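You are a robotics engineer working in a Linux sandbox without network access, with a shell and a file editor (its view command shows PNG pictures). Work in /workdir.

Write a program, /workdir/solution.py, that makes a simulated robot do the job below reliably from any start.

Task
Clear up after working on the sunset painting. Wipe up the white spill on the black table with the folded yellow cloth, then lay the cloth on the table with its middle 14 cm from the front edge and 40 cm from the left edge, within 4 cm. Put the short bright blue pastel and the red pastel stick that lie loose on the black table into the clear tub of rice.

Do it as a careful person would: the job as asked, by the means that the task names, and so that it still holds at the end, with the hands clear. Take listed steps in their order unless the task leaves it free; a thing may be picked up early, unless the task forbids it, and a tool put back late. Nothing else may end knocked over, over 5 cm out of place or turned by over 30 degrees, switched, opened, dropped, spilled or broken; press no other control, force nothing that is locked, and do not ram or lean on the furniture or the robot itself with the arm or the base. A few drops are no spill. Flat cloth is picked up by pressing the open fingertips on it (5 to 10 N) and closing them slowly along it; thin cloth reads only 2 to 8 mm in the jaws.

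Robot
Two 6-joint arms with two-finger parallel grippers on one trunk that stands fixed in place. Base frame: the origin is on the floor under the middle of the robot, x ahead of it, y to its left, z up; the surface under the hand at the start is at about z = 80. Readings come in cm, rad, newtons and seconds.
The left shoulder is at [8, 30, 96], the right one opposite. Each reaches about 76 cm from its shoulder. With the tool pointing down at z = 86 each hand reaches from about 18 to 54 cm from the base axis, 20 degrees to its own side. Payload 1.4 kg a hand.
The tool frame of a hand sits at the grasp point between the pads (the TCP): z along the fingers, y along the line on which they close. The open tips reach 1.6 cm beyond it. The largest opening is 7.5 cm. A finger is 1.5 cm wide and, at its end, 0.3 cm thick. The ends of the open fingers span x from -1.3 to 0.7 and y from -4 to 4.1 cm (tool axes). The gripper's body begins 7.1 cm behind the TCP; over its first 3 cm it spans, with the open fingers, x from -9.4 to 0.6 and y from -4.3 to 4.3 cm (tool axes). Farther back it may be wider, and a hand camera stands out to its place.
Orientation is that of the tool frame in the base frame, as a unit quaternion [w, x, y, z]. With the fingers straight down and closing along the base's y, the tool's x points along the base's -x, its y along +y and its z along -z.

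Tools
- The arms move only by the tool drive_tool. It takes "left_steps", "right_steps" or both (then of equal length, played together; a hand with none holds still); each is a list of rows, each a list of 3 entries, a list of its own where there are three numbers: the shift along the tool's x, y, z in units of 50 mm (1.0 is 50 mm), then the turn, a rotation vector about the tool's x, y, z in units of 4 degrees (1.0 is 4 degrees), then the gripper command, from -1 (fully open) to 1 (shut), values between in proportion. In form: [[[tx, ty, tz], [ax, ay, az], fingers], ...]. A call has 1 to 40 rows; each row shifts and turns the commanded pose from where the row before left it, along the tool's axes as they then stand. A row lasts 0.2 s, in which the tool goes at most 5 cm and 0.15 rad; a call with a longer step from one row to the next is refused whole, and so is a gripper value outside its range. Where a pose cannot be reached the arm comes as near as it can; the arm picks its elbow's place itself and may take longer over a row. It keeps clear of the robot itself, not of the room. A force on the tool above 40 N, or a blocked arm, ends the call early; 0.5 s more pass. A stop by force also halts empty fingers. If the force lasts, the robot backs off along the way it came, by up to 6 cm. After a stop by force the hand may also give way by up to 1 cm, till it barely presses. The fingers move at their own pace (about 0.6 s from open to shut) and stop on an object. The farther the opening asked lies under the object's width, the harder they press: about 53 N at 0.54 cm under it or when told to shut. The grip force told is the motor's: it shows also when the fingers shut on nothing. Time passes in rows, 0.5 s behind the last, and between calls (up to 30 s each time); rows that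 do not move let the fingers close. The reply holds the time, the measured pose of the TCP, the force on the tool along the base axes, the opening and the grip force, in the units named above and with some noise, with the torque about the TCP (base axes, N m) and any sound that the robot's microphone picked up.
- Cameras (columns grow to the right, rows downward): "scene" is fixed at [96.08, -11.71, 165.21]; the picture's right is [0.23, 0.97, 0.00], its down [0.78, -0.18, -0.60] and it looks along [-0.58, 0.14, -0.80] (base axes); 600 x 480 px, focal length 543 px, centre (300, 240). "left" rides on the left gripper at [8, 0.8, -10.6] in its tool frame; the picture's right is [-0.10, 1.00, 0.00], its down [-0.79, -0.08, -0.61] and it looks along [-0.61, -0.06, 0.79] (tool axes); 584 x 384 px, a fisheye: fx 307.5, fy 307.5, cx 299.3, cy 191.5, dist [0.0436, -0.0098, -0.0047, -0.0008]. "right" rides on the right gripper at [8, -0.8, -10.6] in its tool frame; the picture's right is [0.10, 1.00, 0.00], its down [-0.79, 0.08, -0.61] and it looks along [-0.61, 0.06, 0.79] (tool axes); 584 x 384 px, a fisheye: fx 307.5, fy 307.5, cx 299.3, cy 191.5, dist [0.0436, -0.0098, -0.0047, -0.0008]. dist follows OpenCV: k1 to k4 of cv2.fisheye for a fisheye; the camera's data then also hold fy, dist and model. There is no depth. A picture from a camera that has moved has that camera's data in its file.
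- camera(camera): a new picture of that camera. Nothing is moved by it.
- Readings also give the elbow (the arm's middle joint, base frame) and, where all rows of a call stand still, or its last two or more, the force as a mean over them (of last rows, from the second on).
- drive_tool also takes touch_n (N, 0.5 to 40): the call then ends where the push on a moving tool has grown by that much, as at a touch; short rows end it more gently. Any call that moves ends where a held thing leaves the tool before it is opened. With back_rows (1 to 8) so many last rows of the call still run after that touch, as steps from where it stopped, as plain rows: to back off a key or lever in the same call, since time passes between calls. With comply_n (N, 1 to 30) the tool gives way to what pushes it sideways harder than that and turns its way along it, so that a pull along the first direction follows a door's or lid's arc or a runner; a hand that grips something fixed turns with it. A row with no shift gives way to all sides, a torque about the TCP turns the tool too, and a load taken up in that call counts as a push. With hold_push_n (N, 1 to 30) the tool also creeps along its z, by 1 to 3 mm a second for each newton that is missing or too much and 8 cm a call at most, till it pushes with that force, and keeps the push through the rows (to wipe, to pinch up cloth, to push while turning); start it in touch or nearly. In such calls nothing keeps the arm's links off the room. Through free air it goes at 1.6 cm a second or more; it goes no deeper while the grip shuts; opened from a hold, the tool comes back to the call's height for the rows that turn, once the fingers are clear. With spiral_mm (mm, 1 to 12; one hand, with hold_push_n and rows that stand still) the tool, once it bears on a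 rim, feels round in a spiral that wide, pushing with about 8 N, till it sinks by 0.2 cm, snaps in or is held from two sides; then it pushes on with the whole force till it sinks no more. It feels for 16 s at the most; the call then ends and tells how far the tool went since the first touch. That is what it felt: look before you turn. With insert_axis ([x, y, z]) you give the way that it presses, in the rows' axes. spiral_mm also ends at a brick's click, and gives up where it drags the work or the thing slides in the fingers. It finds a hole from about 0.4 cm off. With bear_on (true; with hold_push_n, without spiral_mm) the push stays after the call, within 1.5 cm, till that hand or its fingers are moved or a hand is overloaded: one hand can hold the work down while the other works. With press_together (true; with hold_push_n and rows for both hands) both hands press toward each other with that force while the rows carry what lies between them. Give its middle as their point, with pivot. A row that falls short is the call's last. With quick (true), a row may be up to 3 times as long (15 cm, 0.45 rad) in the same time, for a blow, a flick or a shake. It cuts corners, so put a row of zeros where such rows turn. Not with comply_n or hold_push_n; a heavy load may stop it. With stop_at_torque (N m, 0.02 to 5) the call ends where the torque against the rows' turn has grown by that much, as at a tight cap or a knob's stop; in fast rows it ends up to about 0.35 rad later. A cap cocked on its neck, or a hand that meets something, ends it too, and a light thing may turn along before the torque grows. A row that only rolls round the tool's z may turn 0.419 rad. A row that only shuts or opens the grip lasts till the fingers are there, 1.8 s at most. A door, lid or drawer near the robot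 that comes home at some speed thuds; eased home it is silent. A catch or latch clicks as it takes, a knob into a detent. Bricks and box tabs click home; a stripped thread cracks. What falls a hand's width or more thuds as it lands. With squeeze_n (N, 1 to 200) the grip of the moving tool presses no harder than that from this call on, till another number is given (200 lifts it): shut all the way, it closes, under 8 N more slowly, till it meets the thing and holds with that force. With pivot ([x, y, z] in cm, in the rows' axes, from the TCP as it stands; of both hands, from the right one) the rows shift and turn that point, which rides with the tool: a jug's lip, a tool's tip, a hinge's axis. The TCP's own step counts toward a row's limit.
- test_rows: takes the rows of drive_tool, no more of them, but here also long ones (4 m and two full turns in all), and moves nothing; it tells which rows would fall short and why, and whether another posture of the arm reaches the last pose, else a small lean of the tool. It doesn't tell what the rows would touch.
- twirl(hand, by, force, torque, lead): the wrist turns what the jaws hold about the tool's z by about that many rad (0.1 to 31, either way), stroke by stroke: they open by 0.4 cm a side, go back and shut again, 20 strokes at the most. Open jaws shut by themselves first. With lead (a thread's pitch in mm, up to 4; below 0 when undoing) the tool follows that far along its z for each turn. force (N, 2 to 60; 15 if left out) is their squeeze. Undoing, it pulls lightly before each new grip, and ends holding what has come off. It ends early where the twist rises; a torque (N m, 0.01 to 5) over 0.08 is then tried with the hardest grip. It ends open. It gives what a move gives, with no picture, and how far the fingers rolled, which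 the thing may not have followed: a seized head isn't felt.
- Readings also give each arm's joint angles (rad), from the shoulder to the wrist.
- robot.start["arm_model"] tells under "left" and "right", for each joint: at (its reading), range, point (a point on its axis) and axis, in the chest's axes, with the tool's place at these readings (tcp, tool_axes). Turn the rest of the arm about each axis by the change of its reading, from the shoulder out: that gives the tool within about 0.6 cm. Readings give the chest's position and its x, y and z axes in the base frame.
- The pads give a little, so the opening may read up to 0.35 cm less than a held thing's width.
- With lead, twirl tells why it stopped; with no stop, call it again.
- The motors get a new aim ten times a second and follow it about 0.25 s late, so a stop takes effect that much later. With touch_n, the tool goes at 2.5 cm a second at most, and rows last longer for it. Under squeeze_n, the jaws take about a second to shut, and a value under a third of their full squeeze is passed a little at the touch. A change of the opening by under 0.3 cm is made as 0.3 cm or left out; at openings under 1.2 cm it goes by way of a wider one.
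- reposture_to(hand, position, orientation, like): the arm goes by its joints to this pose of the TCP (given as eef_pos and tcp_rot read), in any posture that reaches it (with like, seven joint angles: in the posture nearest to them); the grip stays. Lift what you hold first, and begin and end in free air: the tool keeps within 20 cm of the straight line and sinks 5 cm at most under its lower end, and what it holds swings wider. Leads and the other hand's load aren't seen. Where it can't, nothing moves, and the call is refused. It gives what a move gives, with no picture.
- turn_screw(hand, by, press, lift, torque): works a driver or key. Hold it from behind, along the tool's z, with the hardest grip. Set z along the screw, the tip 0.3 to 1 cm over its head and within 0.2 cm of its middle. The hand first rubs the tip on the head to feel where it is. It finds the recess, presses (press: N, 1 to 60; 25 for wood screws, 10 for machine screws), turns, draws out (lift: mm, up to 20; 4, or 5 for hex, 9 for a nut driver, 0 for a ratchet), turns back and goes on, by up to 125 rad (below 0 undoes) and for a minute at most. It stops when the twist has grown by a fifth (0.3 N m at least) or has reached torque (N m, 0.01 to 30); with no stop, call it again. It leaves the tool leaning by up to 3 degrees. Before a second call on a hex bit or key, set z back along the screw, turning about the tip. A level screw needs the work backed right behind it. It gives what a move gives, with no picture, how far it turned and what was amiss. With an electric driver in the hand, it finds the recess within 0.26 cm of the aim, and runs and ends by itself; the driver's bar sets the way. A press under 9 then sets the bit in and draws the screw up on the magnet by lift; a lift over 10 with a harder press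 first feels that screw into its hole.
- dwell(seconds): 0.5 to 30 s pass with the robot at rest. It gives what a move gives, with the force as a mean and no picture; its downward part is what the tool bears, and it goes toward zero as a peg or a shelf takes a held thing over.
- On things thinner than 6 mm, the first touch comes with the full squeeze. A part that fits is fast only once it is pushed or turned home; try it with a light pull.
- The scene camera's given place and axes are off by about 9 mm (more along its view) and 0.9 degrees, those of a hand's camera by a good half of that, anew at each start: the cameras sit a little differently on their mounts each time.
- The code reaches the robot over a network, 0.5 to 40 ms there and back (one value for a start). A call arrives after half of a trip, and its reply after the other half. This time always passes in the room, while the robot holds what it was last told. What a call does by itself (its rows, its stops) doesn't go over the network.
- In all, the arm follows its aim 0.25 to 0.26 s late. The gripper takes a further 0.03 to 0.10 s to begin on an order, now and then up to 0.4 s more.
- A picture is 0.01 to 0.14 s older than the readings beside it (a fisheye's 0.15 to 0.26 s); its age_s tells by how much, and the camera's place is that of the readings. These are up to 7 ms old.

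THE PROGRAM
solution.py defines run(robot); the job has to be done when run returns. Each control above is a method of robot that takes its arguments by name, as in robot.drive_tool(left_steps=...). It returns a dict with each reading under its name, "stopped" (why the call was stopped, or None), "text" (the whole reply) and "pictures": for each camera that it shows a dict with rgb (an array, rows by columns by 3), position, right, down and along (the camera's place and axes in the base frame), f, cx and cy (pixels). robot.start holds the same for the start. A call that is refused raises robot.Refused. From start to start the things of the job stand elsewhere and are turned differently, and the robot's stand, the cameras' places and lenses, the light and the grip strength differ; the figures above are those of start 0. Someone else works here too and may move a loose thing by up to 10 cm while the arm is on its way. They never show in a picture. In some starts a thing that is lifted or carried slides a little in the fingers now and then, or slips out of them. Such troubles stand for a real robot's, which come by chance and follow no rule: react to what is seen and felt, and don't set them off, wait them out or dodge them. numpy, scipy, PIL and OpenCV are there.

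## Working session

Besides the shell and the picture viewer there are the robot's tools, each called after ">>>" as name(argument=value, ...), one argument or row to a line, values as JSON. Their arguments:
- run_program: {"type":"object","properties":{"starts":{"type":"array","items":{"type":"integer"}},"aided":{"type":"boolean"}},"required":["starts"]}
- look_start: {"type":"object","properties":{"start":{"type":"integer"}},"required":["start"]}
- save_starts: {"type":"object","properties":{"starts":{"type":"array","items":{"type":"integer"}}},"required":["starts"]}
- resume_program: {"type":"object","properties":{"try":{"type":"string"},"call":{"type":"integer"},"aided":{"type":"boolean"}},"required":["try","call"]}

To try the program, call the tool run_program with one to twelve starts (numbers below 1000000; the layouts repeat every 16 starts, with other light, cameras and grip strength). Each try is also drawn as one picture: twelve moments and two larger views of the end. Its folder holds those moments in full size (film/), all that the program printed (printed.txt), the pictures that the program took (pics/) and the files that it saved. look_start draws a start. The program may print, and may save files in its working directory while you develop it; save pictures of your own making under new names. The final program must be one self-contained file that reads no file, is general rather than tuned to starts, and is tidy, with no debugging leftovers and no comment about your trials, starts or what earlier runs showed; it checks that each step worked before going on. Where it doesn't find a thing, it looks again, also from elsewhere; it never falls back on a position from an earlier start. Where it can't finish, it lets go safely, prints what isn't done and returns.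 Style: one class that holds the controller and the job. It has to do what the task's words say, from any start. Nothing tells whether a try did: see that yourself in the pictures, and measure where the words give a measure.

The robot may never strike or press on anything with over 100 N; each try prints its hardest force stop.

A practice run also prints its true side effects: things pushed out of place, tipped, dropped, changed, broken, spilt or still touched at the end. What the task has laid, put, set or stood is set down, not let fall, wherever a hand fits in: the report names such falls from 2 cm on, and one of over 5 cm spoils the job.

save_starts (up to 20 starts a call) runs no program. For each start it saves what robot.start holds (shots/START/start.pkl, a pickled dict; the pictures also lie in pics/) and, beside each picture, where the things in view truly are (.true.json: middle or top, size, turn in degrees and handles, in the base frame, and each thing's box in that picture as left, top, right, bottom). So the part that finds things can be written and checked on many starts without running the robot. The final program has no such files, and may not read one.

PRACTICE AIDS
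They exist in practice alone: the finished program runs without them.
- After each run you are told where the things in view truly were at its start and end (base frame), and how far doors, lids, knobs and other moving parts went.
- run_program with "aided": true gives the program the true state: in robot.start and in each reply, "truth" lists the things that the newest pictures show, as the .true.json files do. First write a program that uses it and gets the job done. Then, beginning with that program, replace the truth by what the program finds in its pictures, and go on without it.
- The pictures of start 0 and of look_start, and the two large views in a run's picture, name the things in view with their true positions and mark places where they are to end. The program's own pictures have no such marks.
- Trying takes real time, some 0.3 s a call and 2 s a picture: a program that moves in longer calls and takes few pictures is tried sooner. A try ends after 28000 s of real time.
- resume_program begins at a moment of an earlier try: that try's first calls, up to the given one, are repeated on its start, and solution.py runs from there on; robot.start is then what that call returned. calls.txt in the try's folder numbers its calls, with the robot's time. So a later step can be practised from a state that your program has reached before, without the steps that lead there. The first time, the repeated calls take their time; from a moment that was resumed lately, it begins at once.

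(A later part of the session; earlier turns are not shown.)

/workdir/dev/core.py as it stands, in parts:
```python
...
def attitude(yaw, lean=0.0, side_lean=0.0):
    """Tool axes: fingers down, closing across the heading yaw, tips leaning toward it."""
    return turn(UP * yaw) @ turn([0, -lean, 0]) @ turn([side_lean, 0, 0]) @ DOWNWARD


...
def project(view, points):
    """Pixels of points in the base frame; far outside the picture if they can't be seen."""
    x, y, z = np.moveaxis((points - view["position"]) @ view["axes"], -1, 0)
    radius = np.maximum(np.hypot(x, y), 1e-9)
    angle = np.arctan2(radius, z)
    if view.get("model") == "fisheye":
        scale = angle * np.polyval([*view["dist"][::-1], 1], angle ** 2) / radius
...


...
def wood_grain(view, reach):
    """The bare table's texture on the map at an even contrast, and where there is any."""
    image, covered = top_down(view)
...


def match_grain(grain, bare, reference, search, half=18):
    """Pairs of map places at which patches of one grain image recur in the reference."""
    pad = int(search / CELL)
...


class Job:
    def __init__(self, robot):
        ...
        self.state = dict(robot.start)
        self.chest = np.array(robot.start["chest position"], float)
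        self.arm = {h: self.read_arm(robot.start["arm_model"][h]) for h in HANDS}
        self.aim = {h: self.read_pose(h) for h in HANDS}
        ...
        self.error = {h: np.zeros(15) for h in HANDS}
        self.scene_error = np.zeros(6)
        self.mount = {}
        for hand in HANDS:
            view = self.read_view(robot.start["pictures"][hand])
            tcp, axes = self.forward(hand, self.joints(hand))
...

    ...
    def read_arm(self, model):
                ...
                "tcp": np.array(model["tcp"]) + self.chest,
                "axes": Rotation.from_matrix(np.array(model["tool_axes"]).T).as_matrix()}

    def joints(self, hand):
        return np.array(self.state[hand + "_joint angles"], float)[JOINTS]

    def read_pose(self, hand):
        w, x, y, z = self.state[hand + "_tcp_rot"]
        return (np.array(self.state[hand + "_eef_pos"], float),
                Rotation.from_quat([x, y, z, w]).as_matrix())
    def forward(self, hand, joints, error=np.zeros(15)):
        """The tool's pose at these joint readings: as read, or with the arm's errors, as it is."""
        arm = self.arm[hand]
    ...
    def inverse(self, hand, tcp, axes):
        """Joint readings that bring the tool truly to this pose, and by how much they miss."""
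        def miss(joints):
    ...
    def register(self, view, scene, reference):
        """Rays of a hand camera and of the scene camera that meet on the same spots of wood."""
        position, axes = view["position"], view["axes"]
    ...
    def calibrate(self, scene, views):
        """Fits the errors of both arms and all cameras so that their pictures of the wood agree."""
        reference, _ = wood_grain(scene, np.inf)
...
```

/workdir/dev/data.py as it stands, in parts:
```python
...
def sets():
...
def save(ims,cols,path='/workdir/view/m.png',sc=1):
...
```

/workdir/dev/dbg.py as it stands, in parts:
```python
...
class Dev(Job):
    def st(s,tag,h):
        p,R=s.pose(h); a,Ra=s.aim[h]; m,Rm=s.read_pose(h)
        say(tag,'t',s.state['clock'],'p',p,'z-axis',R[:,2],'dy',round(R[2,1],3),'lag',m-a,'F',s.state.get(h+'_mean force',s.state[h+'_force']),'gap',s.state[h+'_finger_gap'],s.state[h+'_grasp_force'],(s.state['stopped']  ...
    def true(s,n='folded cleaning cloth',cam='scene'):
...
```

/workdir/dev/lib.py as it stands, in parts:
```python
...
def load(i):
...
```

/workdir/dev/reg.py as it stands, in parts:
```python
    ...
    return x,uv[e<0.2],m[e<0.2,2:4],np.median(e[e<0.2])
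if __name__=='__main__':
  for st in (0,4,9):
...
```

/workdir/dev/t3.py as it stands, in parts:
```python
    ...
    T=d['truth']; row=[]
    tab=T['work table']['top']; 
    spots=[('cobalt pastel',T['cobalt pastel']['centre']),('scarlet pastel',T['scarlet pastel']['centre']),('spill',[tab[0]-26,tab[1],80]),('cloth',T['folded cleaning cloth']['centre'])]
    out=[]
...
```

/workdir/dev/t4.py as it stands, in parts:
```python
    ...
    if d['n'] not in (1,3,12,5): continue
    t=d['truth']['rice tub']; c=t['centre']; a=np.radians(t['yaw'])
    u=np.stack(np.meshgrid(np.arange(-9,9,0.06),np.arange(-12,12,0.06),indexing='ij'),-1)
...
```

View /workdir/view/m.png

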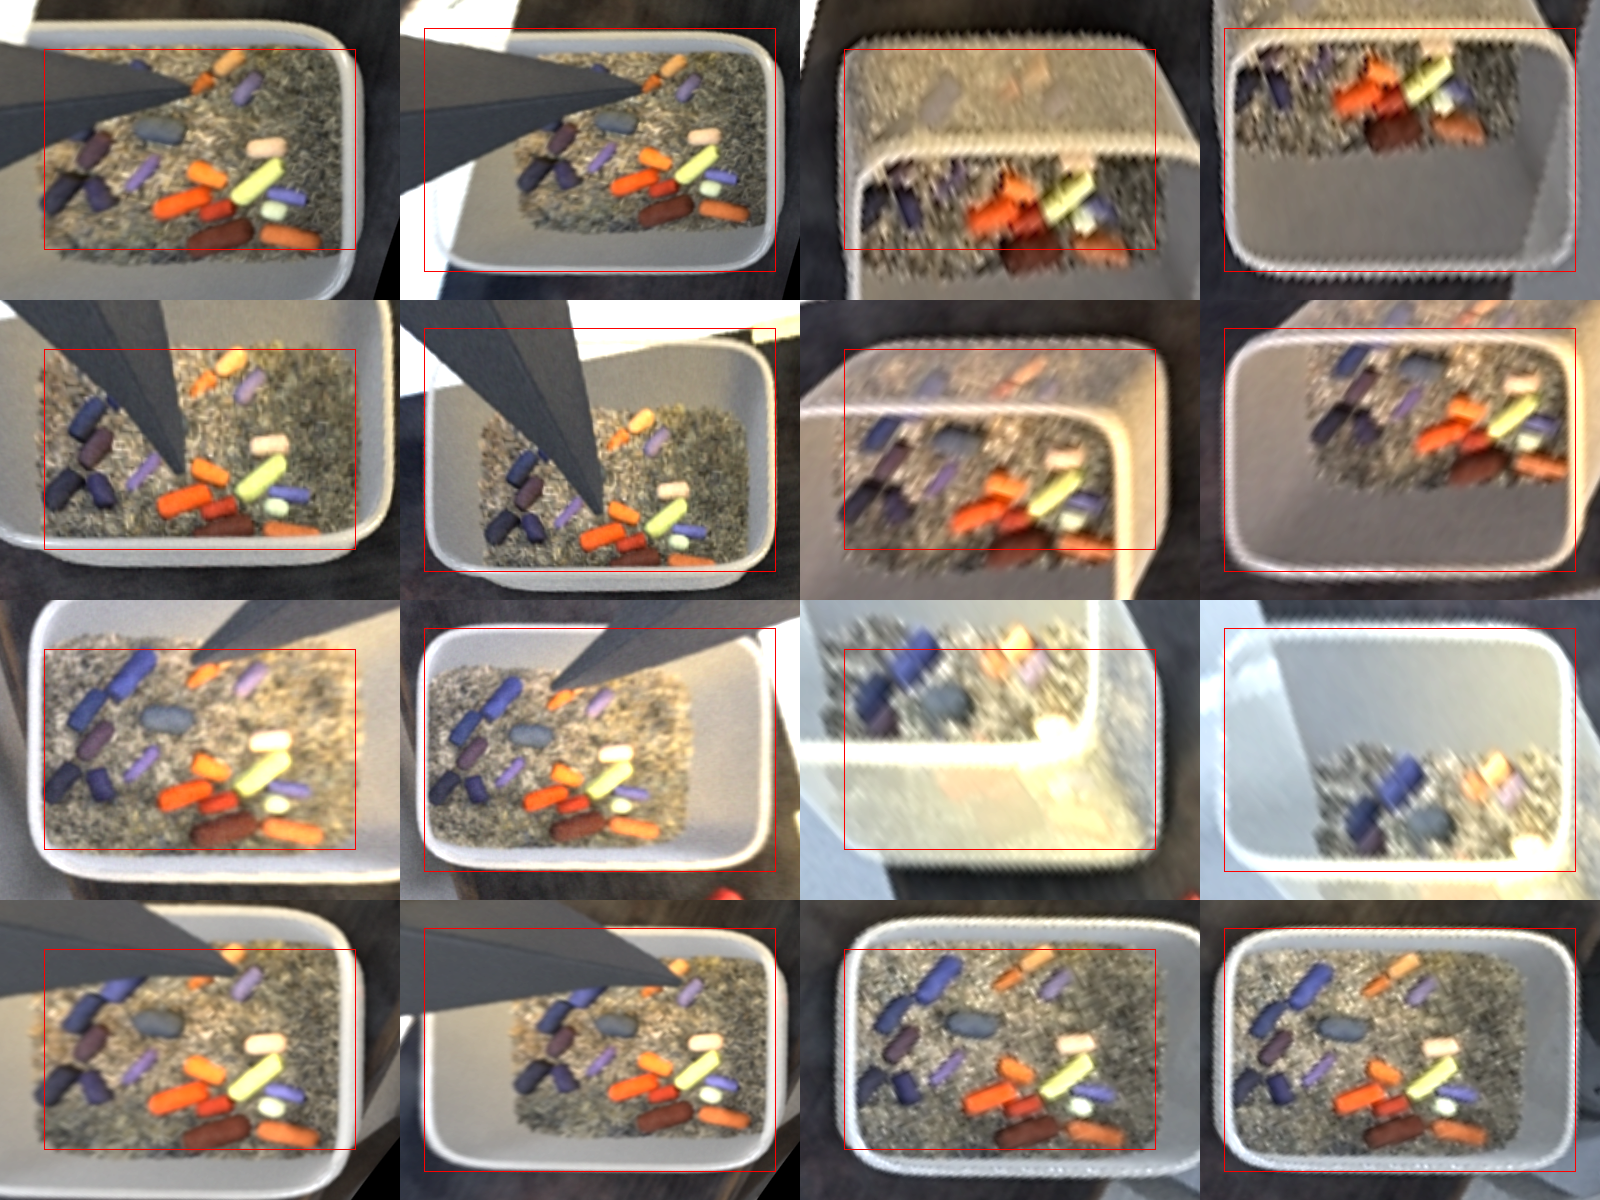

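```bash
cd /workdir; python3 - <<'EOF'
import pickle,numpy as np
s=pickle.load(open('shots/0/start.pkl','rb'))
print(s['arm_model']['right'])
EOF
cat > dev/job.py <<'EOF'
"""Wipes up the spill, lays the cloth at its place and puts the two loose pastels into the tub.

The arms' readings are calibrated against the wood grain that all cameras see. The left hand
presses on the cloth and slides it stroke by stroke; the right hand carries the pastels.
Lengths are in cm and angles in rad, in the base frame, unless a name says otherwise.
"""
from itertools import product

import cv2
import numpy as np
from scipy.optimize import least_squares
from scipy.spatial.transform import Rotation

HANDS = ("left", "right")
SIDE = {"left": 1.0, "right": -1.0}
JOINTS = [0, 1, 3, 4, 5, 6]         # the third joint of the readings doesn't move
UP = np.array([0.0, 0.0, 1.0])
DOWNWARD = np.diag([-1.0, 1.0, -1.0])
MAX_GAP = 7.5
TIP = 1.6                           # the fingertips' reach beyond the TCP

TABLE_Z = 80.0
WORK_DEPTH = 31.0                   # the strip behind the front edge in which the job's things lie
GOAL_FROM_FRONT, GOAL_FROM_LEFT = 14.0, 40.0
CLOTH_SIZE, CLOTH_TOP = np.array([16.4, 16.4]), TABLE_Z + 2.0
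TUB_SIZE, TUB_CORNER, TUB_TAPER = np.array([21.1, 14.6]), 2.8, 0.2
RIM_Z, RICE_Z = TABLE_Z + 5.3, TABLE_Z + 0.4
PASTEL_LENGTH, PASTEL_WIDTH = {"blue": 2.9, "red": 5.4}, 1.4

# Top-down map of the table within reach: rows run along x, columns along y.
CELL = 0.15
MAP = np.stack(np.meshgrid(np.arange(24.0, 76.0, CELL), np.arange(-72.0, 90.0, CELL),
                           indexing="ij"), -1)


# ---- Geometry ----

def turn(vector):
    return Rotation.from_rotvec(vector).as_matrix()


def turn_vector(matrix):
    return Rotation.from_matrix(matrix).as_rotvec()


def heading(angle):
    return np.array([np.cos(angle), np.sin(angle)])


def spin(angle):
    return turn(UP * angle)[:2, :2]


def wrap(angle, period=2 * np.pi):
    return (angle + period / 2) % period - period / 2


def length(vectors):
    return np.linalg.norm(vectors, axis=-1)


def at_height(xy, z):
    xy = np.asarray(xy, float)
    return np.concatenate([xy, np.full(xy.shape[:-1] + (1,), z)], -1)


def attitude(yaw, lean=0.0, side_lean=0.0):
    """Tool axes: fingers down, closing across the heading yaw, tips leaning toward it."""
    return turn(UP * yaw) @ turn([0, -lean, 0]) @ turn([side_lean, 0, 0]) @ DOWNWARD


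def outside(points, centre, yaw, size, corner=0.0):
    """How far points lie outside a rectangle with round corners; below zero inside it."""
    beyond = np.abs((points - centre) @ spin(yaw)) - np.asarray(size) / 2 + corner
    return length(np.maximum(beyond, 0)) + np.minimum(beyond.max(-1), 0) - corner


def finger(side, gap, heights):
    """Points on the edges of a finger at these heights over its tip, in the tool's axes."""
    return np.array([[x, side * (gap / 2 + y), TIP - h] for h in heights
                     for x in (0.7, -1.1 - 0.72 * h) for y in (0, 0.3 + 0.26 * h)])


def tcp_over(xy, z, axes, gap):
    """The TCP that puts the fingertips around xy, their lowest edge at the level z."""
    tips = np.vstack([finger(side, gap, [0]) for side in (-1, 1)]) @ axes.T
    return at_height(xy - tips.mean(0)[:2], z - tips[:, 2].min())


def gripper_outline(gap):
    """Points on the fingers, the gripper's body and its camera, in the tool's axes."""
    fingers = [finger(side, gap, np.arange(0, 8.5, 0.7)) for side in (-1, 1)]
    body = list(product((0.6, -4.4, -9.4), (-5, 0, 5), [-7.1]))
    return np.vstack(fingers + [body, [[9, 0, -9]]])


# ---- Pictures ----

def blur(image, sigma):
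    return cv2.GaussianBlur(image, (0, 0), sigma)


def disc(diameter):
    return cv2.getStructuringElement(cv2.MORPH_ELLIPSE, (int(diameter / CELL) | 1,) * 2)


def project(view, points):
    """Pixels of points in the base frame; far outside the picture if they can't be seen."""
    x, y, z = np.moveaxis((points - view["position"]) @ view["axes"], -1, 0)
    radius = np.maximum(np.hypot(x, y), 1e-9)
    angle = np.arctan2(radius, z)
    if view.get("model") == "fisheye":
        scale = angle * np.polyval([*view["dist"][::-1], 1], angle ** 2) / radius
    else:
        scale = 1 / np.maximum(z, 1e-6)
    pixels = np.stack([view["f"] * x * scale + view["cx"],
                       view.get("fy", view["f"]) * y * scale + view["cy"]], -1)
    return np.where(angle[..., None] < 1.3, pixels, -1e4)


def meet_table(position, axes, rays):
    """Where rays, given in a camera's axes, meet the table, as x and y."""
    rays = rays @ axes.T
    return position[:2] + rays[..., :2] * ((TABLE_Z - position[2]) / rays[..., 2:])


def top_down(view, z=TABLE_Z):
    """The picture laid onto the map at the level z, and where it shows that level."""
    u, v = np.moveaxis(project(view, at_height(MAP, z)).astype(np.float32), -1, 0)
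    image = cv2.remap(view["rgb"], u, v, cv2.INTER_LINEAR).astype(np.float32)
    return image, cv2.remap(view["clear"], u, v, cv2.INTER_NEAREST) > 0


def blobs(mask):
    """The map places of each connected part of a mask."""
    count, labels = cv2.connectedComponents(mask.astype(np.uint8))
    places, labels = MAP[mask], labels[mask]
    return [places[labels == label] for label in range(1, count)]


def fit_outline(evidence, allowed, size, corner, weight, period):
    """Score, centre and yaw of the rectangle that fits best, weighing by distance from its edge."""
    evidence = blur(evidence.astype(np.float32), 1)[::2, ::2]
    span = np.arange(-48, 49) * 2 * CELL
    offsets = np.stack(np.meshgrid(span, span, indexing="ij"), -1)
    best = -np.inf, None, None
    for yaw in np.arange(0, period, np.radians(3)):
        kernel = weight(outside(offsets, 0, yaw, size, corner)).astype(np.float32)
        score = cv2.filter2D(evidence, -1, kernel / kernel.clip(0).sum(),
                             borderType=cv2.BORDER_CONSTANT)
        score[~allowed[::2, ::2]] = -np.inf
        i, j = np.unravel_index(score.argmax(), score.shape)
        if score[i, j] > best[0]:
            best = score[i, j], MAP[2 * i, 2 * j], yaw
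    return best


def wood_grain(view, reach):
    """The bare table's texture on the map at an even contrast, and where there is any."""
    image, shown = top_down(view)
    grey = image.mean(-1)
    near = length(at_height(MAP, TABLE_Z) - view["position"]) < reach
    bare = (shown & near & (grey < 110)).astype(np.uint8)
    bare = cv2.erode(bare, np.ones((5, 5), np.uint8)).astype(np.float32)
    level = np.log(grey + 8) * bare
    fine, coarse = (blur(level, s) / (blur(bare, s) + 1e-4) for s in (0.9, 4))
    grain = (fine - coarse) * bare
    grain /= np.sqrt(blur(grain ** 2, 5) / (blur(bare, 5) + 1e-3) + 1e-4)
    return np.clip(grain, -2, 2), bare


def match_grain(grain, bare, reference, search, half=18):
    """Pairs of map places at which patches of one grain image recur in the reference."""
    pad = int(search / CELL)
    padded = np.pad(reference, pad)
    pairs = []
    for i, j in product(*(range(half, count - half, half) for count in grain.shape)):
        if bare[i - half:i + half, j - half:j + half].mean() < 0.7:
            continue
        patch = grain[i - half:i + half, j - half:j + half]
        window = padded[i - half:i + half + 2 * pad, j - half:j + half + 2 * pad]
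        score = cv2.matchTemplate(window, patch, cv2.TM_CCORR) / ((patch ** 2).sum() + 1e-6)
        _, best, _, (v, u) = cv2.minMaxLoc(score)
        if best < 0.3 or not (0 < u < 2 * pad and 0 < v < 2 * pad):
            continue
        before = np.array([score[u - 1, v], score[u, v - 1]])
        after = np.array([score[u + 1, v], score[u, v + 1]])
        peak = [u, v] + 0.5 * (before - after) / (before + after - 2 * best - 1e-9)
        pairs.append([MAP[i, j], MAP[i, j] + (peak - pad) * CELL])
    return np.array(pairs).reshape(-1, 2, 2)


def common_rays(view, scene, reference):
    """Rays of a hand camera and of the scene camera that meet on the same spots of wood."""
    position, axes = view["position"], view["axes"]
    for search in (8.0, 1.5, 0.8):
        trial = {**view, "position": position, "axes": axes}
        pairs = match_grain(*wood_grain(trial, 42), reference, search)
        if len(pairs) >= 10 and search > 2:
            _, agree = cv2.estimateAffine2D(pairs[:, 0].copy(), pairs[:, 1].copy(),
                                            ransacReprojThreshold=0.6, maxIters=4000)
            pairs = pairs[agree.ravel() > 0]
        if len(pairs) < 8:
            return None
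        rays = (at_height(pairs[:, 0], TABLE_Z) - position) @ axes

        def misfit(change):
            spots = meet_table(position + change[3:], turn(change[:3]) @ axes, rays)
            return np.r_[(spots - pairs[:, 1]).ravel() / 0.08, change[:3] / 0.07, change[3:] / 3]

        fit = least_squares(misfit, np.zeros(6), loss="cauchy")
        position, axes = position + fit.x[3:], turn(fit.x[:3]) @ axes
    good = length(fit.fun[:-6].reshape(-1, 2)) < 2.5
    if good.sum() < 15:
        return None
    return rays[good], (at_height(pairs[good, 1], TABLE_Z) - scene["position"]) @ scene["axes"]


def table_edge(views, region, angles):
    """The straight step down in brightness onto the table: its inward angle and its offset."""
    inward = heading(np.mean(angles))
    cells = np.rint(inward * 3).astype(int)
    evidence = np.zeros(MAP.shape[:2])
    for view in views:
        image, shown = top_down(view)
        level = np.log(blur(image.mean(-1), 1) + 15)
        step = np.roll(level, cells, (0, 1)) - np.roll(level, -cells, (0, 1))
        # From far outside an edge the table's dark side would pass for its top.
        from_above = (MAP - view["position"][:2]) @ inward < 0.3 * (view["position"][2] - TABLE_Z)
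        shown = cv2.erode(shown.astype(np.uint8), disc(1.8)) > 0
        evidence += np.tanh(step / 0.5) * (shown & from_above)
    places, evidence = MAP[region], evidence[region]
    best = 5.0, None
    for angle in angles:
        offsets = places @ heading(angle)
        bins = np.rint((offsets - offsets.min()) / CELL).astype(int)
        support = np.convolve(np.bincount(bins, evidence) * CELL, [0.25, 0.5, 0.25], "same")
        if support.max() > best[0]:
            best = support.max(), (angle, offsets.min() + support.argmax() * CELL)
    return best[1]


def pastel_colour(image, colour):
    red, green, blue = np.moveaxis(blur(image, 0.7), -1, 0)
    if colour == "blue":
        return (blue > red + 30) & (blue > 1.6 * red) & (blue > 1.25 * green)
    return (red > green + 45) & (red > 1.5 * green) & (red - green > 2.5 * (green - blue))


def room_on_rice(view, tub):
    """For each map place, the distance to the next thing in the tub."""
    image, shown = top_down(view, RICE_Z + 0.5)
    floor = outside(MAP, *tub, TUB_SIZE, TUB_CORNER) < -1.3
    red, green, blue = np.moveaxis(np.log(blur(image, 1.6) + 10), -1, 0)
    looks = np.stack([(red - green) / 0.2, (blue - green) / 0.17, (red + green + blue) / 2.1], -1)
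    unlike_rice = length(looks - np.median(looks[floor & shown], axis=0)) > 1
    taken = cv2.morphologyEx((floor & unlike_rice).astype(np.uint8), cv2.MORPH_OPEN, disc(0.5))
    free = (taken == 0) & (shown | ~floor)
    return CELL * (cv2.distanceTransform(free.astype(np.uint8), cv2.DIST_L2, 5)
                   - cv2.distanceTransform((~free).astype(np.uint8), cv2.DIST_L2, 5))


def on_map(values, places):
    cells = np.rint((places - MAP[0, 0]) / CELL).astype(int).clip(0, np.array(values.shape) - 1)
    return values[cells[..., 0], cells[..., 1]]


class Job:
    def __init__(self, robot):
        self.robot = robot
        self.state = dict(robot.start)
        self.arm = {hand: self.read_arm(hand) for hand in HANDS}
        self.aim = {hand: self.read_pose(hand) for hand in HANDS}
        self.gap = {hand: MAX_GAP for hand in HANDS}
        self.mount = {hand: self.read_mount(hand) for hand in HANDS}
        # Errors of each arm: joint offsets, base shift, the camera's turn and shift on its mount.
        self.error = {hand: np.zeros(15) for hand in HANDS}
        self.scene_error = np.zeros(6)
        self.inward = self.front = self.strip = self.goal = None
        self.seen = {}              # centre and yaw of each thing, as last seen
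        self.press_depth = 1.5

    # ---- Kinematics ----

    def read_arm(self, hand):
        model, chest = self.state["arm_model"][hand], np.array(self.state["chest position"])
        axis = np.array(model["axis"], float)[JOINTS]
        return {"at": np.array(model["at"])[JOINTS],
                "range": np.array(model["range"])[JOINTS],
                "point": np.array(model["point"])[JOINTS] + chest,
                "axis": axis / length(axis)[:, None],
                "tcp": np.array(model["tcp"]) + chest,
                "axes": Rotation.from_matrix(np.array(model["tool_axes"]).T).as_matrix()}

    def read_mount(self, hand):
        view = self.read_view(self.state["pictures"][hand])
        tcp, axes = self.forward(hand, self.joints(hand))
        return axes.T @ (view["position"] - tcp), axes.T @ view["axes"]

    def read_pose(self, hand):
        w, x, y, z = self.state[hand + "_tcp_rot"]
        return (np.array(self.state[hand + "_eef_pos"], float),
                Rotation.from_quat([x, y, z, w]).as_matrix())

    def joints(self, hand):
        return np.array(self.state[hand + "_joint angles"], float)[JOINTS]

    def forward(self, hand, joints, error=np.zeros(15)):
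        """The tool's pose at these joint readings: as read, or with the arm's errors, as it is."""
        arm = self.arm[hand]
        turns = turn(arm["axis"] * (joints + error[:6] - arm["at"])[:, None])
        tcp, axes = arm["tcp"], arm["axes"]
        for point, rotation in zip(arm["point"][::-1], turns[::-1]):
            tcp, axes = point + rotation @ (tcp - point), rotation @ axes
        return tcp + error[6:9], axes

    def pose(self, hand):
        return self.forward(hand, self.joints(hand), self.error[hand])

    def inverse(self, hand, tcp, axes):
        """Joint readings that bring the tool truly to this pose, and by how much they miss."""
        def miss(joints):
            place, rotation = self.forward(hand, joints, self.error[hand])
            return np.r_[place - tcp, 20 * turn_vector(rotation @ axes.T)]

        arm = self.arm[hand]
        low, high = arm["range"][:, 0] + 0.05, arm["range"][:, 1] - 0.05
        low[2] = 0.45               # the elbow stays bent
        bearing = self.bearing(hand, tcp)
        roll = wrap(np.arctan2(-axes[0, 1], axes[1, 1]) - bearing)
        guess = [bearing * arm["axis"][0, 2], 0.8, 1.2, 1.0, 1.57, roll * arm["axis"][5, 2]]
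        fit = least_squares(miss, np.clip(guess, low + 0.01, high - 0.01), bounds=(low, high),
                            xtol=1e-4, ftol=1e-4, max_nfev=30)
        return fit.x, length(fit.fun)

    def reaches(self, hand, tcp, axes):
        return self.inverse(hand, tcp, axes)[1] < 0.1

    def from_shoulder(self, hand, place):
        return np.asarray(place)[..., :2] - self.arm[hand]["point"][0, :2]

    def bearing(self, hand, place):
        offset = self.from_shoulder(hand, place)
        return np.arctan2(offset[..., 1], offset[..., 0])

    def around_shoulder(self, hand, radius, bearing, z, lean=0.0, roll=0.0):
        place = at_height(self.arm[hand]["point"][0, :2] + radius * heading(bearing), z)
        return place, attitude(bearing, lean) @ turn(UP * roll)

    def stand(self, hand, radius, inward_degrees, z, lean_degrees=0, roll_degrees=0):
        """Moves to this distance from the shoulder, so many degrees toward the robot's middle."""
        bearing, lean, roll = np.radians([-SIDE[hand] * inward_degrees, lean_degrees, roll_degrees])
        self.move(hand, *self.around_shoulder(hand, radius, bearing, z, lean, roll))

    # ---- Motion ----

    def row(self, hand, shift=(0, 0, 0), rotation=(0, 0, 0)):
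        return [[float(v) / 5 for v in shift], [float(np.degrees(v)) / 4 for v in rotation],
                float(np.clip(1 - 2 * self.gap[hand] / MAX_GAP, -1, 1))]

    def drive(self, hand, rows, **options):
        """Plays the rows; False if the robot stopped on the way."""
        for first in range(0, len(rows), 40):
            reply = self.robot.drive_tool(**{hand + "_steps": rows[first:first + 40]}, **options)
            self.state.update(reply)
            if reply["stopped"]:
                self.aim[hand] = self.read_pose(hand)
                return False
        return True

    def steer(self, hand, aims, step, rest):
        """Leads the commanded pose through these poses, given as the arm reads them."""
        rows = []
        tcp, axes = self.aim[hand]
        for next_tcp, next_axes in aims:
            shift, rotation = next_tcp - tcp, turn_vector(axes.T @ next_axes)
            count = int(max(length(shift) / step, length(rotation) / 0.12)) + 1
            for _ in range(count):
                rows.append(self.row(hand, axes.T @ shift / count, rotation / count))
                axes = axes @ turn(rotation / count)
            tcp = next_tcp
        self.aim[hand] = tcp, axes
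        return self.drive(hand, rows + [self.row(hand)] * rest)

    def move(self, hand, tcp, axes, step=3.0, rest=1):
        """Goes to a true pose; a wide roll goes by way of the wrist's middle, clear of its stops."""
        joints = self.inverse(hand, tcp, axes)[0]
        path = [joints]
        if abs(joints[5] - self.joints(hand)[5]) > 1.7:
            path = np.linspace(self.joints(hand), joints, 5)[1:]
        return self.steer(hand, [self.forward(hand, at) for at in path], step, rest)

    def move_tips(self, hand, xy, z, axes, step=3.0):
        return self.move(hand, tcp_over(xy, z, axes, self.gap[hand]), axes, step)

    def nudge(self, hand, shift, step=1.0):
        tcp, axes = self.aim[hand]
        return self.steer(hand, [(tcp + shift, axes)], step, 1)

    def settle(self, hand, tcp):
        """Makes up for what the joints' friction leaves of a move, in x and y."""
        for _ in range(4):
            miss = (tcp - self.pose(hand)[0]) * [1, 1, 0]
            if length(miss) < 0.2 or not self.nudge(hand, miss):
                break

    def tip_level(self, hand):
        tcp, axes = self.pose(hand)
        return tcp[2] - tcp_over(np.zeros(2), 0, axes, self.gap[hand])[2]

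    def touch_down(self, hand, lowest):
        """Sinks in small steps till the hand stays behind its command, or the tips are at lowest."""
        behind = 0.0
        while behind < 0.35 and self.tip_level(hand) > lowest + 0.1:
            level = self.tip_level(hand)
            drop = min(0.35, level - lowest + 0.05)
            if not self.nudge(hand, -drop * UP):
                break
            short = drop - (level - self.tip_level(hand))
            behind = behind + short if short > drop / 2 else 0.0

    def rise(self, hand, z):
        """Lifts the fingertips straight up to the level z, if they are lower."""
        tcp, axes = self.pose(hand)
        gain = z - self.tip_level(hand)
        return gain < 0.5 or self.move(hand, tcp + gain * UP, axes, step=1.5)

    def grip(self, hand, gap, **options):
        self.gap[hand] = gap
        self.drive(hand, [self.row(hand)] * 7, **options)

    def holds(self, hand):
        return self.gap[hand] == 0 and self.state[hand + "_finger_gap"] > 0.5

    def park(self, hand):
        if length(self.from_shoulder(hand, self.pose(hand)[0])) > 24:
            self.rise(hand, RIM_Z + 4)
            self.stand(hand, 22, -25, 97)

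    # ---- Cameras ----

    @staticmethod
    def read_view(picture):
        axes = np.column_stack([picture["right"], picture["down"], picture["along"]])
        return {**picture, "rgb": np.ascontiguousarray(picture["rgb"]),
                "clear": np.pad(np.ones(np.subtract(picture["rgb"].shape[:2], 2), np.uint8), 1),
                "position": np.array(picture["position"], float),
                "axes": Rotation.from_matrix(axes).as_matrix()}

    def camera_pose(self, hand, joints, error):
        tcp, axes = self.forward(hand, joints, error)
        place, rotation = self.mount[hand]
        return tcp + axes @ (place + error[12:15]), axes @ turn(error[9:12]) @ rotation

    def correct(self, view):
        """Sets the pose of a view's camera to what the calibration says."""
        if view["camera"] == "scene":
            position, axes = view["given"]
            view["position"] = position + self.scene_error[3:]
            view["axes"] = turn(self.scene_error[:3]) @ axes
        else:
            hand = view["camera"]
            view["position"], view["axes"] = self.camera_pose(hand, view["joints"], self.error[hand])

    def mask_gripper(self, view, hand):
        in_tool = {**view, "position": self.mount[hand][0], "axes": self.mount[hand][1]}
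        gap = self.state[hand + "_finger_gap"]
        parts = [finger(side, gap, np.arange(0, 8.5)) for side in (-1, 1)]
        parts.append(np.array(list(product((0.6, -3), np.linspace(-6, 6, 5), (-6.8, -9)))))
        for part in parts:
            pixels = project(in_tool, part).astype(np.int32)
            cv2.fillConvexPoly(view["clear"], cv2.convexHull(pixels[pixels[:, 0] > -1e3]), 0)
        view["clear"] = cv2.erode(view["clear"], np.ones((21, 21), np.uint8), borderValue=1)

    def look(self, camera):
        view = self.read_view(self.robot.camera(camera=camera)["pictures"][camera])
        view.update(camera=camera, given=(view["position"], view["axes"]))
        if camera != "scene":
            view["joints"] = self.joints(camera)
            self.mask_gripper(view, camera)
        self.correct(view)
        return view

    def overview(self):
        for hand in HANDS:
            self.park(hand)
        return self.look("scene")

    def watch(self, hand, place):
        """A picture of this place from well above the table."""
        distance = length(self.from_shoulder(hand, place))
        lean = np.clip(1.5 * (distance - 46), 0, 22)
        radius = np.clip(distance - 7 - 0.35 * lean, 25, 38 + 0.4 * lean)
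        self.rise(hand, RIM_Z + 3)
        self.move(hand, *self.around_shoulder(hand, radius, self.bearing(hand, place), 96,
                                              np.radians(lean)), rest=2)
        return self.look(hand)

    def calibrate(self, scene, views):
        """Fits the errors of both arms and all cameras so that their pictures of the wood agree."""
        reference, _ = wood_grain(scene, np.inf)
        links = [(view, common_rays(view, scene, reference)) for view in views]
        links = [(view, *rays) for view, rays in links if rays is not None]
        arm_spread = np.repeat([0.05, 0.05, 1.0, 0.007, 0.3], 3)
        spread = np.r_[np.repeat([0.016, 0.9], 3), arm_spread, arm_spread]

        def split(scaled):
            values = scaled * spread
            return values[:6], {"left": values[6:21], "right": values[21:]}

        def misfit(scaled):
            scene_error, error = split(scaled)
            position = scene["given"][0] + scene_error[3:]
            axes = turn(scene_error[:3]) @ scene["given"][1]
            terms = [scaled]
            for view, rays, scene_rays in links:
                hand, joints = view["camera"], view["joints"]
                spots = meet_table(*self.camera_pose(hand, joints, error[hand]), rays)
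                terms.append((spots - meet_table(position, axes, scene_rays)).ravel() / 0.4)
                terms.append(self.forward(hand, joints, error[hand])[0]
                             - self.forward(hand, joints)[0])
            return np.concatenate(terms)

        fit = least_squares(misfit, np.zeros(len(spread)), loss="soft_l1", max_nfev=25)
        self.scene_error, self.error = split(fit.x)
        for view in [scene] + views:
            self.correct(view)

    # ---- Finding things ----

    def depth(self, places):
        """How far places lie behind the table's front edge."""
        return places @ self.inward - self.front

    def off_tub(self, places):
        if "tub" not in self.seen:
            return np.full(places.shape[:-1], np.inf)
        return outside(places, *self.seen["tub"], TUB_SIZE, TUB_CORNER)

    def detect_cloth(self, view):
        image, shown = top_down(view, CLOTH_TOP - 0.6)
        red, green, blue = np.moveaxis(image, -1, 0)
        bright = np.clip((green - 90) / 35, -1, 1)
        yellow = np.where(blue < 0.7 * green, 1, np.where(green > 225, 0.6, -1))
        evidence = np.where(bright > 0, bright * yellow, bright) * shown
        score, centre, yaw = fit_outline(evidence, self.strip & (self.depth(MAP) < WORK_DEPTH - 3),
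                                         CLOTH_SIZE, 0.5, lambda d: (d < 0) * 2.0 - (d < 1.5),
                                         np.pi / 2)
        return (score, centre, yaw) if score > 0.55 else None

    def detect_tub(self, view):
        image, shown = top_down(view, RIM_Z - 0.1)
        ridge = cv2.morphologyEx(np.log(image.mean(-1) + 15), cv2.MORPH_TOPHAT, disc(1.5))
        shown = cv2.erode(shown.astype(np.uint8), disc(1.2)) > 0
        score, centre, yaw = fit_outline(
            np.tanh(ridge / 0.2) * shown, self.strip, TUB_SIZE, TUB_CORNER,
            lambda d: 1.5 * (np.abs(d + 0.35) < 0.3) - 0.5 * (np.abs(d + 0.35) < 0.9), np.pi)
        return (score, centre, yaw) if score > 0.25 else None

    def detect_spill(self, view):
        image, shown = top_down(view)
        white = shown & (image[..., 1] > 150) & (image[..., 2] > 0.66 * image[..., 1])
        white = cv2.morphologyEx(white.astype(np.uint8), cv2.MORPH_OPEN, disc(1.8)) > 0
        free = self.off_tub(MAP) > 3
        if "cloth" in self.seen:
            free &= outside(MAP, *self.seen["cloth"], CLOTH_SIZE) > 1.5
        pools = [places for places in blobs(white & free)
                 if 8 < len(places) * CELL ** 2 < 150 and self.depth(places).min() > 0
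                 and self.depth(places).max() < WORK_DEPTH - 3]
        if not pools:
            return None
        pool = max(pools, key=len)
        return len(pool) / length(view["position"] - at_height(pool.mean(0), TABLE_Z)) ** 0.1, \
            (pool.min(0) + pool.max(0)) / 2, 0.0

    def detect_pastel(self, view, colour):
        """The stick of this colour and size on the table, outside the tub."""
        level = TABLE_Z + PASTEL_WIDTH / 2
        image, shown = top_down(view, level)
        shown = cv2.erode(shown.astype(np.uint8), disc(0.5)) > 0
        found = []
        for places in blobs(pastel_colour(image, colour) & shown & self.strip):
            centre = places.mean(0)
            if len(places) * CELL ** 2 < 0.4 * PASTEL_LENGTH[colour] * PASTEL_WIDTH:
                continue
            if self.off_tub(centre) < 0:
                continue
            # A slanting view draws a round stick out along the line of sight.
            slant = (centre - view["position"][:2]) / (view["position"][2] - level)
            spread = np.cov(places.T) - np.outer(slant, slant) * PASTEL_WIDTH ** 2 / 14
            variances, directions = np.linalg.eigh(spread)
            extent = np.sqrt(12 * variances.clip(0))
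            misfit = np.abs(extent - [PASTEL_WIDTH, PASTEL_LENGTH[colour]]).sum()
            if misfit < 2.6:
                found.append((-misfit - 0.3 * length(slant), centre,
                              np.arctan2(directions[1, 1], directions[0, 1])))
        if colour in self.seen:
            return min(found, key=lambda f: length(f[1] - self.seen[colour][0]), default=None)
        return max(found, key=lambda f: f[0], default=None)

    def detect(self, name, views):
        """Notes the best sighting of a thing in these views; False if there is none."""
        if name in PASTEL_LENGTH:
            sightings = [self.detect_pastel(view, name) for view in views]
        else:
            detector = {"cloth": self.detect_cloth, "tub": self.detect_tub,
                        "spill": self.detect_spill}[name]
            sightings = [detector(view) for view in views]
        sightings = [sighting for sighting in sightings if sighting is not None]
        if sightings:
            self.seen[name] = max(sightings, key=lambda sighting: sighting[0])[1:]
        return bool(sightings)

    def search_views(self):
        """Pictures of the whole strip, taken one by one as they are needed."""
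        yield self.overview()
        for hand in HANDS:
            for y in (0, 20, 40, 55):
                yield self.watch(hand, [self.front + 15, SIDE[hand] * y])
            self.park(hand)

    def find(self, name, hand):
        """A close picture of the thing, looked for where it was and then everywhere; or None."""
        elsewhere = self.search_views()
        expected = name in self.seen
        for _ in range(6):
            if not expected:
                if not any(self.detect(name, [view]) for view in elsewhere):
                    return None
                self.park("left" if hand == "right" else "right")
            place = self.seen[name][0]
            view = self.watch(hand, place)
            expected = self.detect(name, [view])
            if expected and length(self.seen[name][0] - place) < 5:
                return view
        return None

    def locate(self, name, hand):
        if self.find(name, hand) is None:
            raise RuntimeError(f"the {name} can't be found")
        return self.seen[name]

    def measure_table(self, views):
        """The strip behind the front edge, and the cloth's place from the front and left edges."""
        front = table_edge(views, MAP[..., 0] < 50, np.radians(np.arange(-8, 8.1, 0.5)))
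        if front is None:
            raise RuntimeError("the table's front edge can't be found")
        angle, self.front = front
        self.inward = heading(angle)
        self.strip = (self.depth(MAP) > -1) & (self.depth(MAP) < WORK_DEPTH)
        for stand in ((40, -35, 96, 15, -45), (44, -25, 94, 20, -30), (36, -55, 96, 10, -20)):
            self.stand("left", *stand)
            left = table_edge([self.look("left")], (self.depth(MAP) > 1) & (MAP[..., 1] > 52),
                              [angle - np.pi / 2])
            if left is not None:
                self.goal = (self.inward * (self.front + GOAL_FROM_FRONT)
                             + heading(left[0]) * (left[1] + GOAL_FROM_LEFT))
                return

    def survey(self):
        for hand in HANDS:
            tcp, axes = self.pose(hand)
            self.move(hand, tcp + [-3, 0, 6], axes)
        scene = self.overview()
        views = []
        for hand in HANDS:
            for stand in ((32, -25, 96), (34, 10, 96), (44, 25, 90, 0, 45), (52, 25, 90, 20),
                          (44, 25, 90, 0, -45), (36, 35, 95)):
                self.stand(hand, *stand)
                views.append(self.look(hand))
            self.park(hand)
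        self.calibrate(scene, views)
        self.measure_table([scene] + views)
        self.detect("cloth", [scene] + views[:2])
        self.detect("tub", [scene] + views[6:8])
        for name in ("spill", *PASTEL_LENGTH):
            self.detect(name, [scene] + views)
EOF
cat > dev/t5.py <<'EOF'
from data import *
from job import *
import time
def prep(d):
    class P: start=d['start']
    j=Job(P()); j.error=d['error']; j.scene_error=d['scene_error']
    vs=[]
    for v in [d['scene2']]+d['views']:
        v=dict(v); v['clear']=np.pad(np.ones(np.subtract(v['rgb'].shape[:2],2),np.uint8),1); v['camera']=v.get('hand','scene')
        if 'hand' in v: j.mask_gripper(v,v['hand'])
        vs.append(v)
    return j,vs
if __name__=='__main__':
  tiles=[]
  for d in sets():
    j,vs=prep(d); T=d['truth']; tab=T['work table']['top']
    t0=time.time()
    fr=table_edge(vs,MAP[...,0]<50,np.radians(np.arange(-8,8.1,.5)))
    j.front=fr[1]; j.inward=heading(fr[0]); j.strip=(j.depth(MAP)>-1)&(j.depth(MAP)<WORK_DEPTH)
    le=table_edge(vs[1:2],(j.depth(MAP)>1)&(MAP[...,1]>52),[fr[0]-np.pi/2])
    print(d['n'],'front',round(np.degrees(fr[0]),1),round(fr[1]-tab[0]+43.5,2),'left',le and round(-le[1]-tab[1]-68.4,2),round(time.time()-t0,1))
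    def err(s,n,per):
        if s is None: return '-'
        c=T[n]['centre'][:2] if n else [tab[0]-26,tab[1]]
        return '%.2f(%.1f,%.1f,%d)'%(s[0],*(s[1]-c),np.degrees(wrap(s[2]-np.radians(T[n]['yaw'] if n else 0),per)))
    print('  cloth',*[err(j.detect_cloth(v),'folded cleaning cloth',np.pi/2) for v in vs])
    print('  tub',*[err(j.detect_tub(v),'rice tub',np.pi) for v in vs])
    j.detect('cloth',vs[:3]); j.detect('tub',vs[:1]+vs[7:9])
    print('  spill',*[err(j.detect_spill(v),None,np.pi) for v in vs])
    print('  blue',*[err(j.detect_pastel(v,'blue'),'cobalt pastel',np.pi) for v in vs])
    print('  red',*[err(j.detect_pastel(v,'red'),'scarlet pastel',np.pi) for v in vs],round(time.time()-t0,1))
    for k in(2,8): im=vs[k]['rgb']*1.4; im[vs[k]['clear']==0]+=[40,0,40]; tiles.append(np.clip(im,0,255).astype(np.uint8))
  save(tiles,4,sc=0.6)
EOF
cd dev; python3 t5.py
```

```text
{'at': [-0.00454, 0.46757, 0.0, 1.62787, 1.04371, 1.57621, -0.00611], 'range': [[-2.58309, 3.01942], [-1.53589, 2.05949], [0.0, 0.0], [0.03491, 3.05433], [-1.53589, 1.53589], [0.03491, 3.10669], [-2.05949, 2.05949]], 'point': [[6.0, -30.0, -4.09], [8.0, -30.01, 0.0], [8.0, -30.01, 0.0], [19.9, -30.06, 23.57], [44.11, -30.17, 16.49], [48.08, -30.19, 9.09], [44.13, -30.2, 5.56]], 'axis': [[0.0, 0.0, 1.0], [0.0046, 1.0, 0.0], [0.0, 0.0, 0.0], [0.0046, 1.0, 0.0], [0.0046, 1.0, 0.0], [-1.0, 0.0046, -0.0023], [0.0023, -0.0055, -1.0]], 'slides': [False, False, False, False, False, False, False], 'tcp': [39.76, -30.27, -7.55], 'tool_axes': [[-1.0, -0.0016, -0.0023], [-0.0015, 1.0, -0.0055], [0.0023, -0.0055, -1.0]]}
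1 front -0.5 0.12 left 0.86 0.5
  cloth 1.10(0.1,0.5,0) 0.94(-0.5,0.8,0) 0.92(-0.2,0.2,0) - - 0.81(-0.5,-0.1,-2) - - - - - - -
  tub 0.37(-0.2,0.1,0) - - - - - - - - - - - -
  spill 1256.07(-0.5,-1.3,0) 1209.69(-5.9,80.7,0) 471.64(-1.9,-2.6,0) 1474.03(-0.5,-1.4,0) 1502.21(-0.4,-1.4,0) 1291.34(-0.6,-1.4,0) 1394.07(-0.4,-1.7,0) - 1367.37(-0.6,-1.4,0) 1447.11(-0.5,-1.2,0) 1478.17(-0.5,-1.2,0) 1461.33(-0.5,-1.2,0) 1431.44(-0.3,-1.2,0)
  blue -1.51(-0.3,-0.1,0) - - -2.88(-0.1,-0.8,30) -0.90(-0.0,-0.1,0) -0.93(-0.2,-0.0,0) -2.70(0.1,-0.9,34) - - -0.16(-0.1,-0.0,0) - -0.27(-0.2,-0.1,0) -
  red -0.63(-0.2,-0.2,-1) - - -1.19(-0.4,0.3,-1) -0.86(-0.5,0.4,-5) -1.32(-0.3,0.2,-1) -1.11(-0.5,0.1,-2) - - - -0.39(-0.2,0.1,0) - - 10.9
2 front 0.5 -0.68 left None 0.5
  cloth 1.14(-0.1,0.0,0) 1.09(-1.0,1.2,0) 1.01(-0.7,0.9,0) 0.61(-0.4,0.6,2) - 0.90(-0.4,0.3,2) 0.98(-0.4,0.6,0) - 0.77(-0.4,-0.3,5) - 0.64(-0.1,0.3,5) - -
  tub 0.36(-0.1,-0.2,-1) - - - - - - 0.27(-0.1,-0.2,-1) 0.30(-0.1,-0.5,2) - - - -
  spill 1349.24(-0.5,-1.2,0) - 410.86(-2.0,-2.7,0) 1278.80(-0.8,-1.2,0) 1396.98(-0.4,-1.2,0) 1473.26(-0.5,-1.2,0) 1438.51(-0.3,-1.4,0) - - 990.30(-0.7,-0.2,0) 1410.76(-0.5,-1.2,0) 775.40(-1.5,-0.4,0) 1222.15(-0.5,-0.6,0)
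  blue -0.35(-0.3,0.1,0) - - - - -1.54(-0.2,-0.5,-13) -0.88(-0.0,0.0,3) - -0.47(-0.2,0.1,3) -0.39(-0.1,0.2,0) -0.35(-0.2,0.1,0) -0.41(-0.2,0.1,-1) -0.37(-0.2,0.1,2)
  red -1.16(-0.2,0.0,0) - -2.04(-0.5,0.5,-2) - -1.39(0.1,-0.2,0) -1.79(-0.8,0.6,10) - -0.61(-0.2,-0.1,-1) -0.58(0.1,-0.2,2) -1.16(-0.0,0.0,0) -0.72(-0.1,-0.0,0) -0.54(-0.0,-0.1,0) - 10.3
3 front 0.0 -0.45 left 0.6 0.4
  cloth 1.22(0.4,0.3,0) 1.12(-0.5,0.6,2) 0.98(-0.2,0.6,2) - - 0.86(-0.2,0.0,0) 0.89(-0.2,0.3,0) - - - - - -
  tub 0.44(-0.3,0.2,0) - - - - - - - - - - - -
  spill 1346.60(-0.6,-1.0,0) 390.10(-0.3,1.8,0) - 1263.90(-0.9,-1.1,0) 1097.58(-0.0,-1.6,0) 1064.15(-0.8,-0.4,0) 603.69(-0.9,-3.1,0) - 1373.39(-0.6,-1.3,0) 1443.46(-0.6,-1.0,0) 1496.03(-0.6,-0.9,0) 1052.97(-0.8,-1.9,0) 1302.58(-0.5,-1.2,0)
  blue -0.68(-0.4,0.1,0) - -2.27(-0.1,-0.2,25) - -1.06(-0.3,0.2,-1) -1.91(-0.8,1.0,29) - -1.56(-0.4,0.3,14) - -0.21(-0.3,0.2,0) - -0.26(-0.3,0.1,0) -
  red -1.29(-0.4,0.2,0) - -1.39(-0.6,-0.4,7) - -1.60(-0.1,-0.1,1) -1.38(-0.2,0.1,0) - - - -2.32(-0.5,-0.6,-1) -0.46(-0.2,0.2,0) - - 10.1
5 front 0.5 -0.38 left 0.12 0.4
  cloth 0.81(-0.4,0.7,2) 0.81(-0.7,0.1,-1) 0.87(-0.7,0.1,-1) - - 0.70(-1.0,0.4,2) - - - - - - -
  tub 0.35(-0.4,-0.1,1) - - - - - - 0.25(-0.4,-0.4,1) 0.29(-0.1,-0.4,-1) - - - -
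  spill 1354.35(-0.5,-1.3,0) 450.72(-0.5,1.5,0) - - 1527.46(-0.5,-1.1,0) 584.62(-0.5,1.1,0) - - 1143.73(-1.0,-1.2,0) 1411.09(-0.4,-1.6,0) 1545.58(-0.5,-1.1,0) 465.53(-0.4,-3.8,0) 1415.24(-0.7,-1.2,0)
  blue -1.09(-0.3,0.0,-4) - -1.27(-0.2,-0.2,-8) -0.49(-0.2,-0.1,0) -1.55(0.0,-0.5,-5) -1.15(-0.2,-0.6,10) -0.78(-0.3,-0.4,2) - -0.40(-0.2,0.0,0) -0.27(-0.2,0.1,-1) -0.34(-0.2,0.1,0) -0.50(-0.2,0.1,0) -0.45(-0.2,0.0,-1)
  red -1.15(-0.3,-0.2,0) - -2.35(-0.5,0.2,-2) - -2.10(-0.1,-0.1,-2) -1.83(-0.2,-0.1,0) -0.89(-0.3,-0.2,1) - - -0.98(-0.1,-0.0,0) -0.58(-0.1,0.0,0) - - 10.2
6 front 0.5 -0.68 left None 0.4
  cloth 1.20(0.4,0.5,0) 0.99(-0.8,0.5,0) 0.90(-0.5,0.5,0) - - 0.73(-0.5,0.2,0) 0.91(-0.5,0.2,0) - - - - - -
  tub 0.40(-0.4,-0.3,0) - - - - - - - - - - - -
  spill 1340.11(-0.6,-1.3,0) - 629.90(-1.6,-2.3,0) 1444.38(-0.7,-1.4,0) 1432.53(-0.5,-1.2,0) 1487.53(-0.5,-1.4,0) 1439.70(-0.5,-1.3,0) - - 1137.40(-0.5,-0.4,0) 1516.24(-0.5,-1.3,0) 526.19(-2.0,-0.3,0) 958.24(-0.6,-0.2,0)
  blue -0.70(-0.3,-0.0,0) - -0.64(-0.4,0.2,0) - -1.29(0.2,0.0,-28) - - - -0.43(-0.3,-0.1,0) - - -0.32(-0.4,-0.2,-1) -0.27(-0.2,-0.1,-2)
  red -1.35(-0.3,-0.3,0) - -1.50(-0.7,0.4,-2) - -1.89(0.1,-0.5,-3) - - -0.97(-0.9,-0.5,0) -0.89(-0.8,-0.2,0) - -1.11(-0.4,-0.1,0) -2.34(-0.5,-0.1,-7) -1.15(-0.6,-0.1,0) 15.1
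8 front -0.5 -0.03 left None 0.6
  cloth 1.09(-0.1,-0.3,0) 1.21(-0.7,0.6,0) 1.01(-0.4,0.3,0) - - 0.90(-0.4,0.0,0) 1.04(-0.1,0.0,0) - 0.72(-0.7,-0.3,-2) - 0.60(-0.1,-0.3,0) - -
  tub 0.27(-0.0,-0.5,1) - - - - - - - - - - - -
  spill 1240.23(-0.6,-1.2,0) - 1197.24(-0.9,-1.2,0) 1472.54(-0.6,-1.5,0) 1485.01(-0.5,-1.3,0) 1481.63(-0.5,-1.5,0) 1446.94(-0.4,-1.5,0) - 642.34(-1.8,-0.4,0) 1348.57(-0.5,-1.2,0) 1492.23(-0.5,-1.3,0) 1462.53(-0.5,-1.3,0) 1241.01(-0.5,-0.8,0)
  blue -0.31(-0.1,-0.2,3) - -1.41(-0.4,0.0,3) - -0.86(0.1,-0.4,-1) - - -0.49(-0.2,-0.3,0) -1.02(-0.1,0.1,-12) -0.62(-0.2,-0.3,6) - - -0.50(-0.1,-0.2,-1)
  red -0.46(-0.2,0.1,2) - -1.32(-0.4,0.1,0) - -1.14(0.1,-0.2,1) - - -1.17(-0.1,-0.1,0) -0.92(-0.1,-0.1,0) - - -2.29(1.0,0.4,-3) -0.94(0.0,-0.0,0) 15.1
11 front 0.0 0.1 left 1.1 0.7
  cloth 1.16(-0.4,0.2,4) 1.16(-1.0,1.1,-1) 0.96(-1.0,0.5,-1) - - 0.84(-1.0,0.5,2) 0.97(-1.0,0.2,-1) - 0.82(-1.3,0.5,-1) - 0.77(-0.7,1.1,2) - -
  tub 0.33(-0.0,0.2,1) - - - - - - - 0.27(-0.3,0.2,1) - - - -
  spill 1319.33(-0.8,-0.8,0) - - 330.00(-2.6,-1.8,0) 1462.47(-0.6,-0.8,0) 617.37(-0.8,-2.9,0) 780.87(-0.9,-2.6,0) - 282.48(-2.3,1.3,0) 1443.51(-0.7,-0.9,0) 1113.65(-1.4,-0.7,0) 1135.83(-0.8,-1.4,0) 1444.19(-0.3,-0.7,0)
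  blue -0.60(-0.3,0.3,-1) - -2.44(-0.7,0.2,17) -2.68(-0.7,0.2,6) -0.66(-0.1,0.3,3) -1.03(-0.2,0.4,2) - - - -0.17(-0.1,0.3,-1) - -0.30(-0.2,0.1,-1) -
  red -1.20(-0.3,0.4,0) - -2.19(-0.8,0.7,0) - -1.86(-0.2,0.4,0) -1.71(-0.2,0.3,0) -1.30(-0.4,0.3,0) - - -0.52(-0.1,0.3,0) -0.28(-0.2,0.3,0) - - 15.2
12 front 0.5 -0.08 left None 0.7
  cloth 1.14(-0.8,0.3,0) 0.79(-1.1,1.2,3) 0.62(-0.8,0.6,0) - - - - - - - - - -
  tub 0.40(-0.1,-0.1,0) - - - - - - 0.32(-0.1,-0.1,0) 0.26(-0.1,-0.1,0) - - - -
  spill 1348.33(-1.0,-0.8,0) - - 344.73(-2.6,-1.9,0) 1526.06(-0.8,-0.8,0) 561.59(-1.1,-3.0,0) 849.72(-0.9,-2.7,0) - 283.33(-0.3,33.9,0) 1471.86(-0.8,-0.9,0) 1241.71(-1.3,-0.8,0) 1073.74(-1.3,-0.5,0) 1441.44(-0.8,-0.9,0)
  blue -0.54(-0.5,0.1,-2) - -1.16(-0.7,0.6,-2) - -1.05(-0.3,0.0,-8) - - -1.71(-0.3,-0.3,27) -0.37(-0.5,0.2,1) -0.23(-0.5,0.2,0) - -0.27(-0.4,-0.0,0) -0.38(-0.4,0.1,1)
  red -0.67(-0.4,0.3,0) - -2.25(-0.7,0.6,0) - -1.78(-0.2,0.0,0) -1.43(-0.8,0.9,8) -1.15(-0.6,0.5,2) -2.38(0.3,-0.6,10) - -0.60(-0.3,0.3,0) - -0.35(-0.3,0.1,1) - 14.9
```

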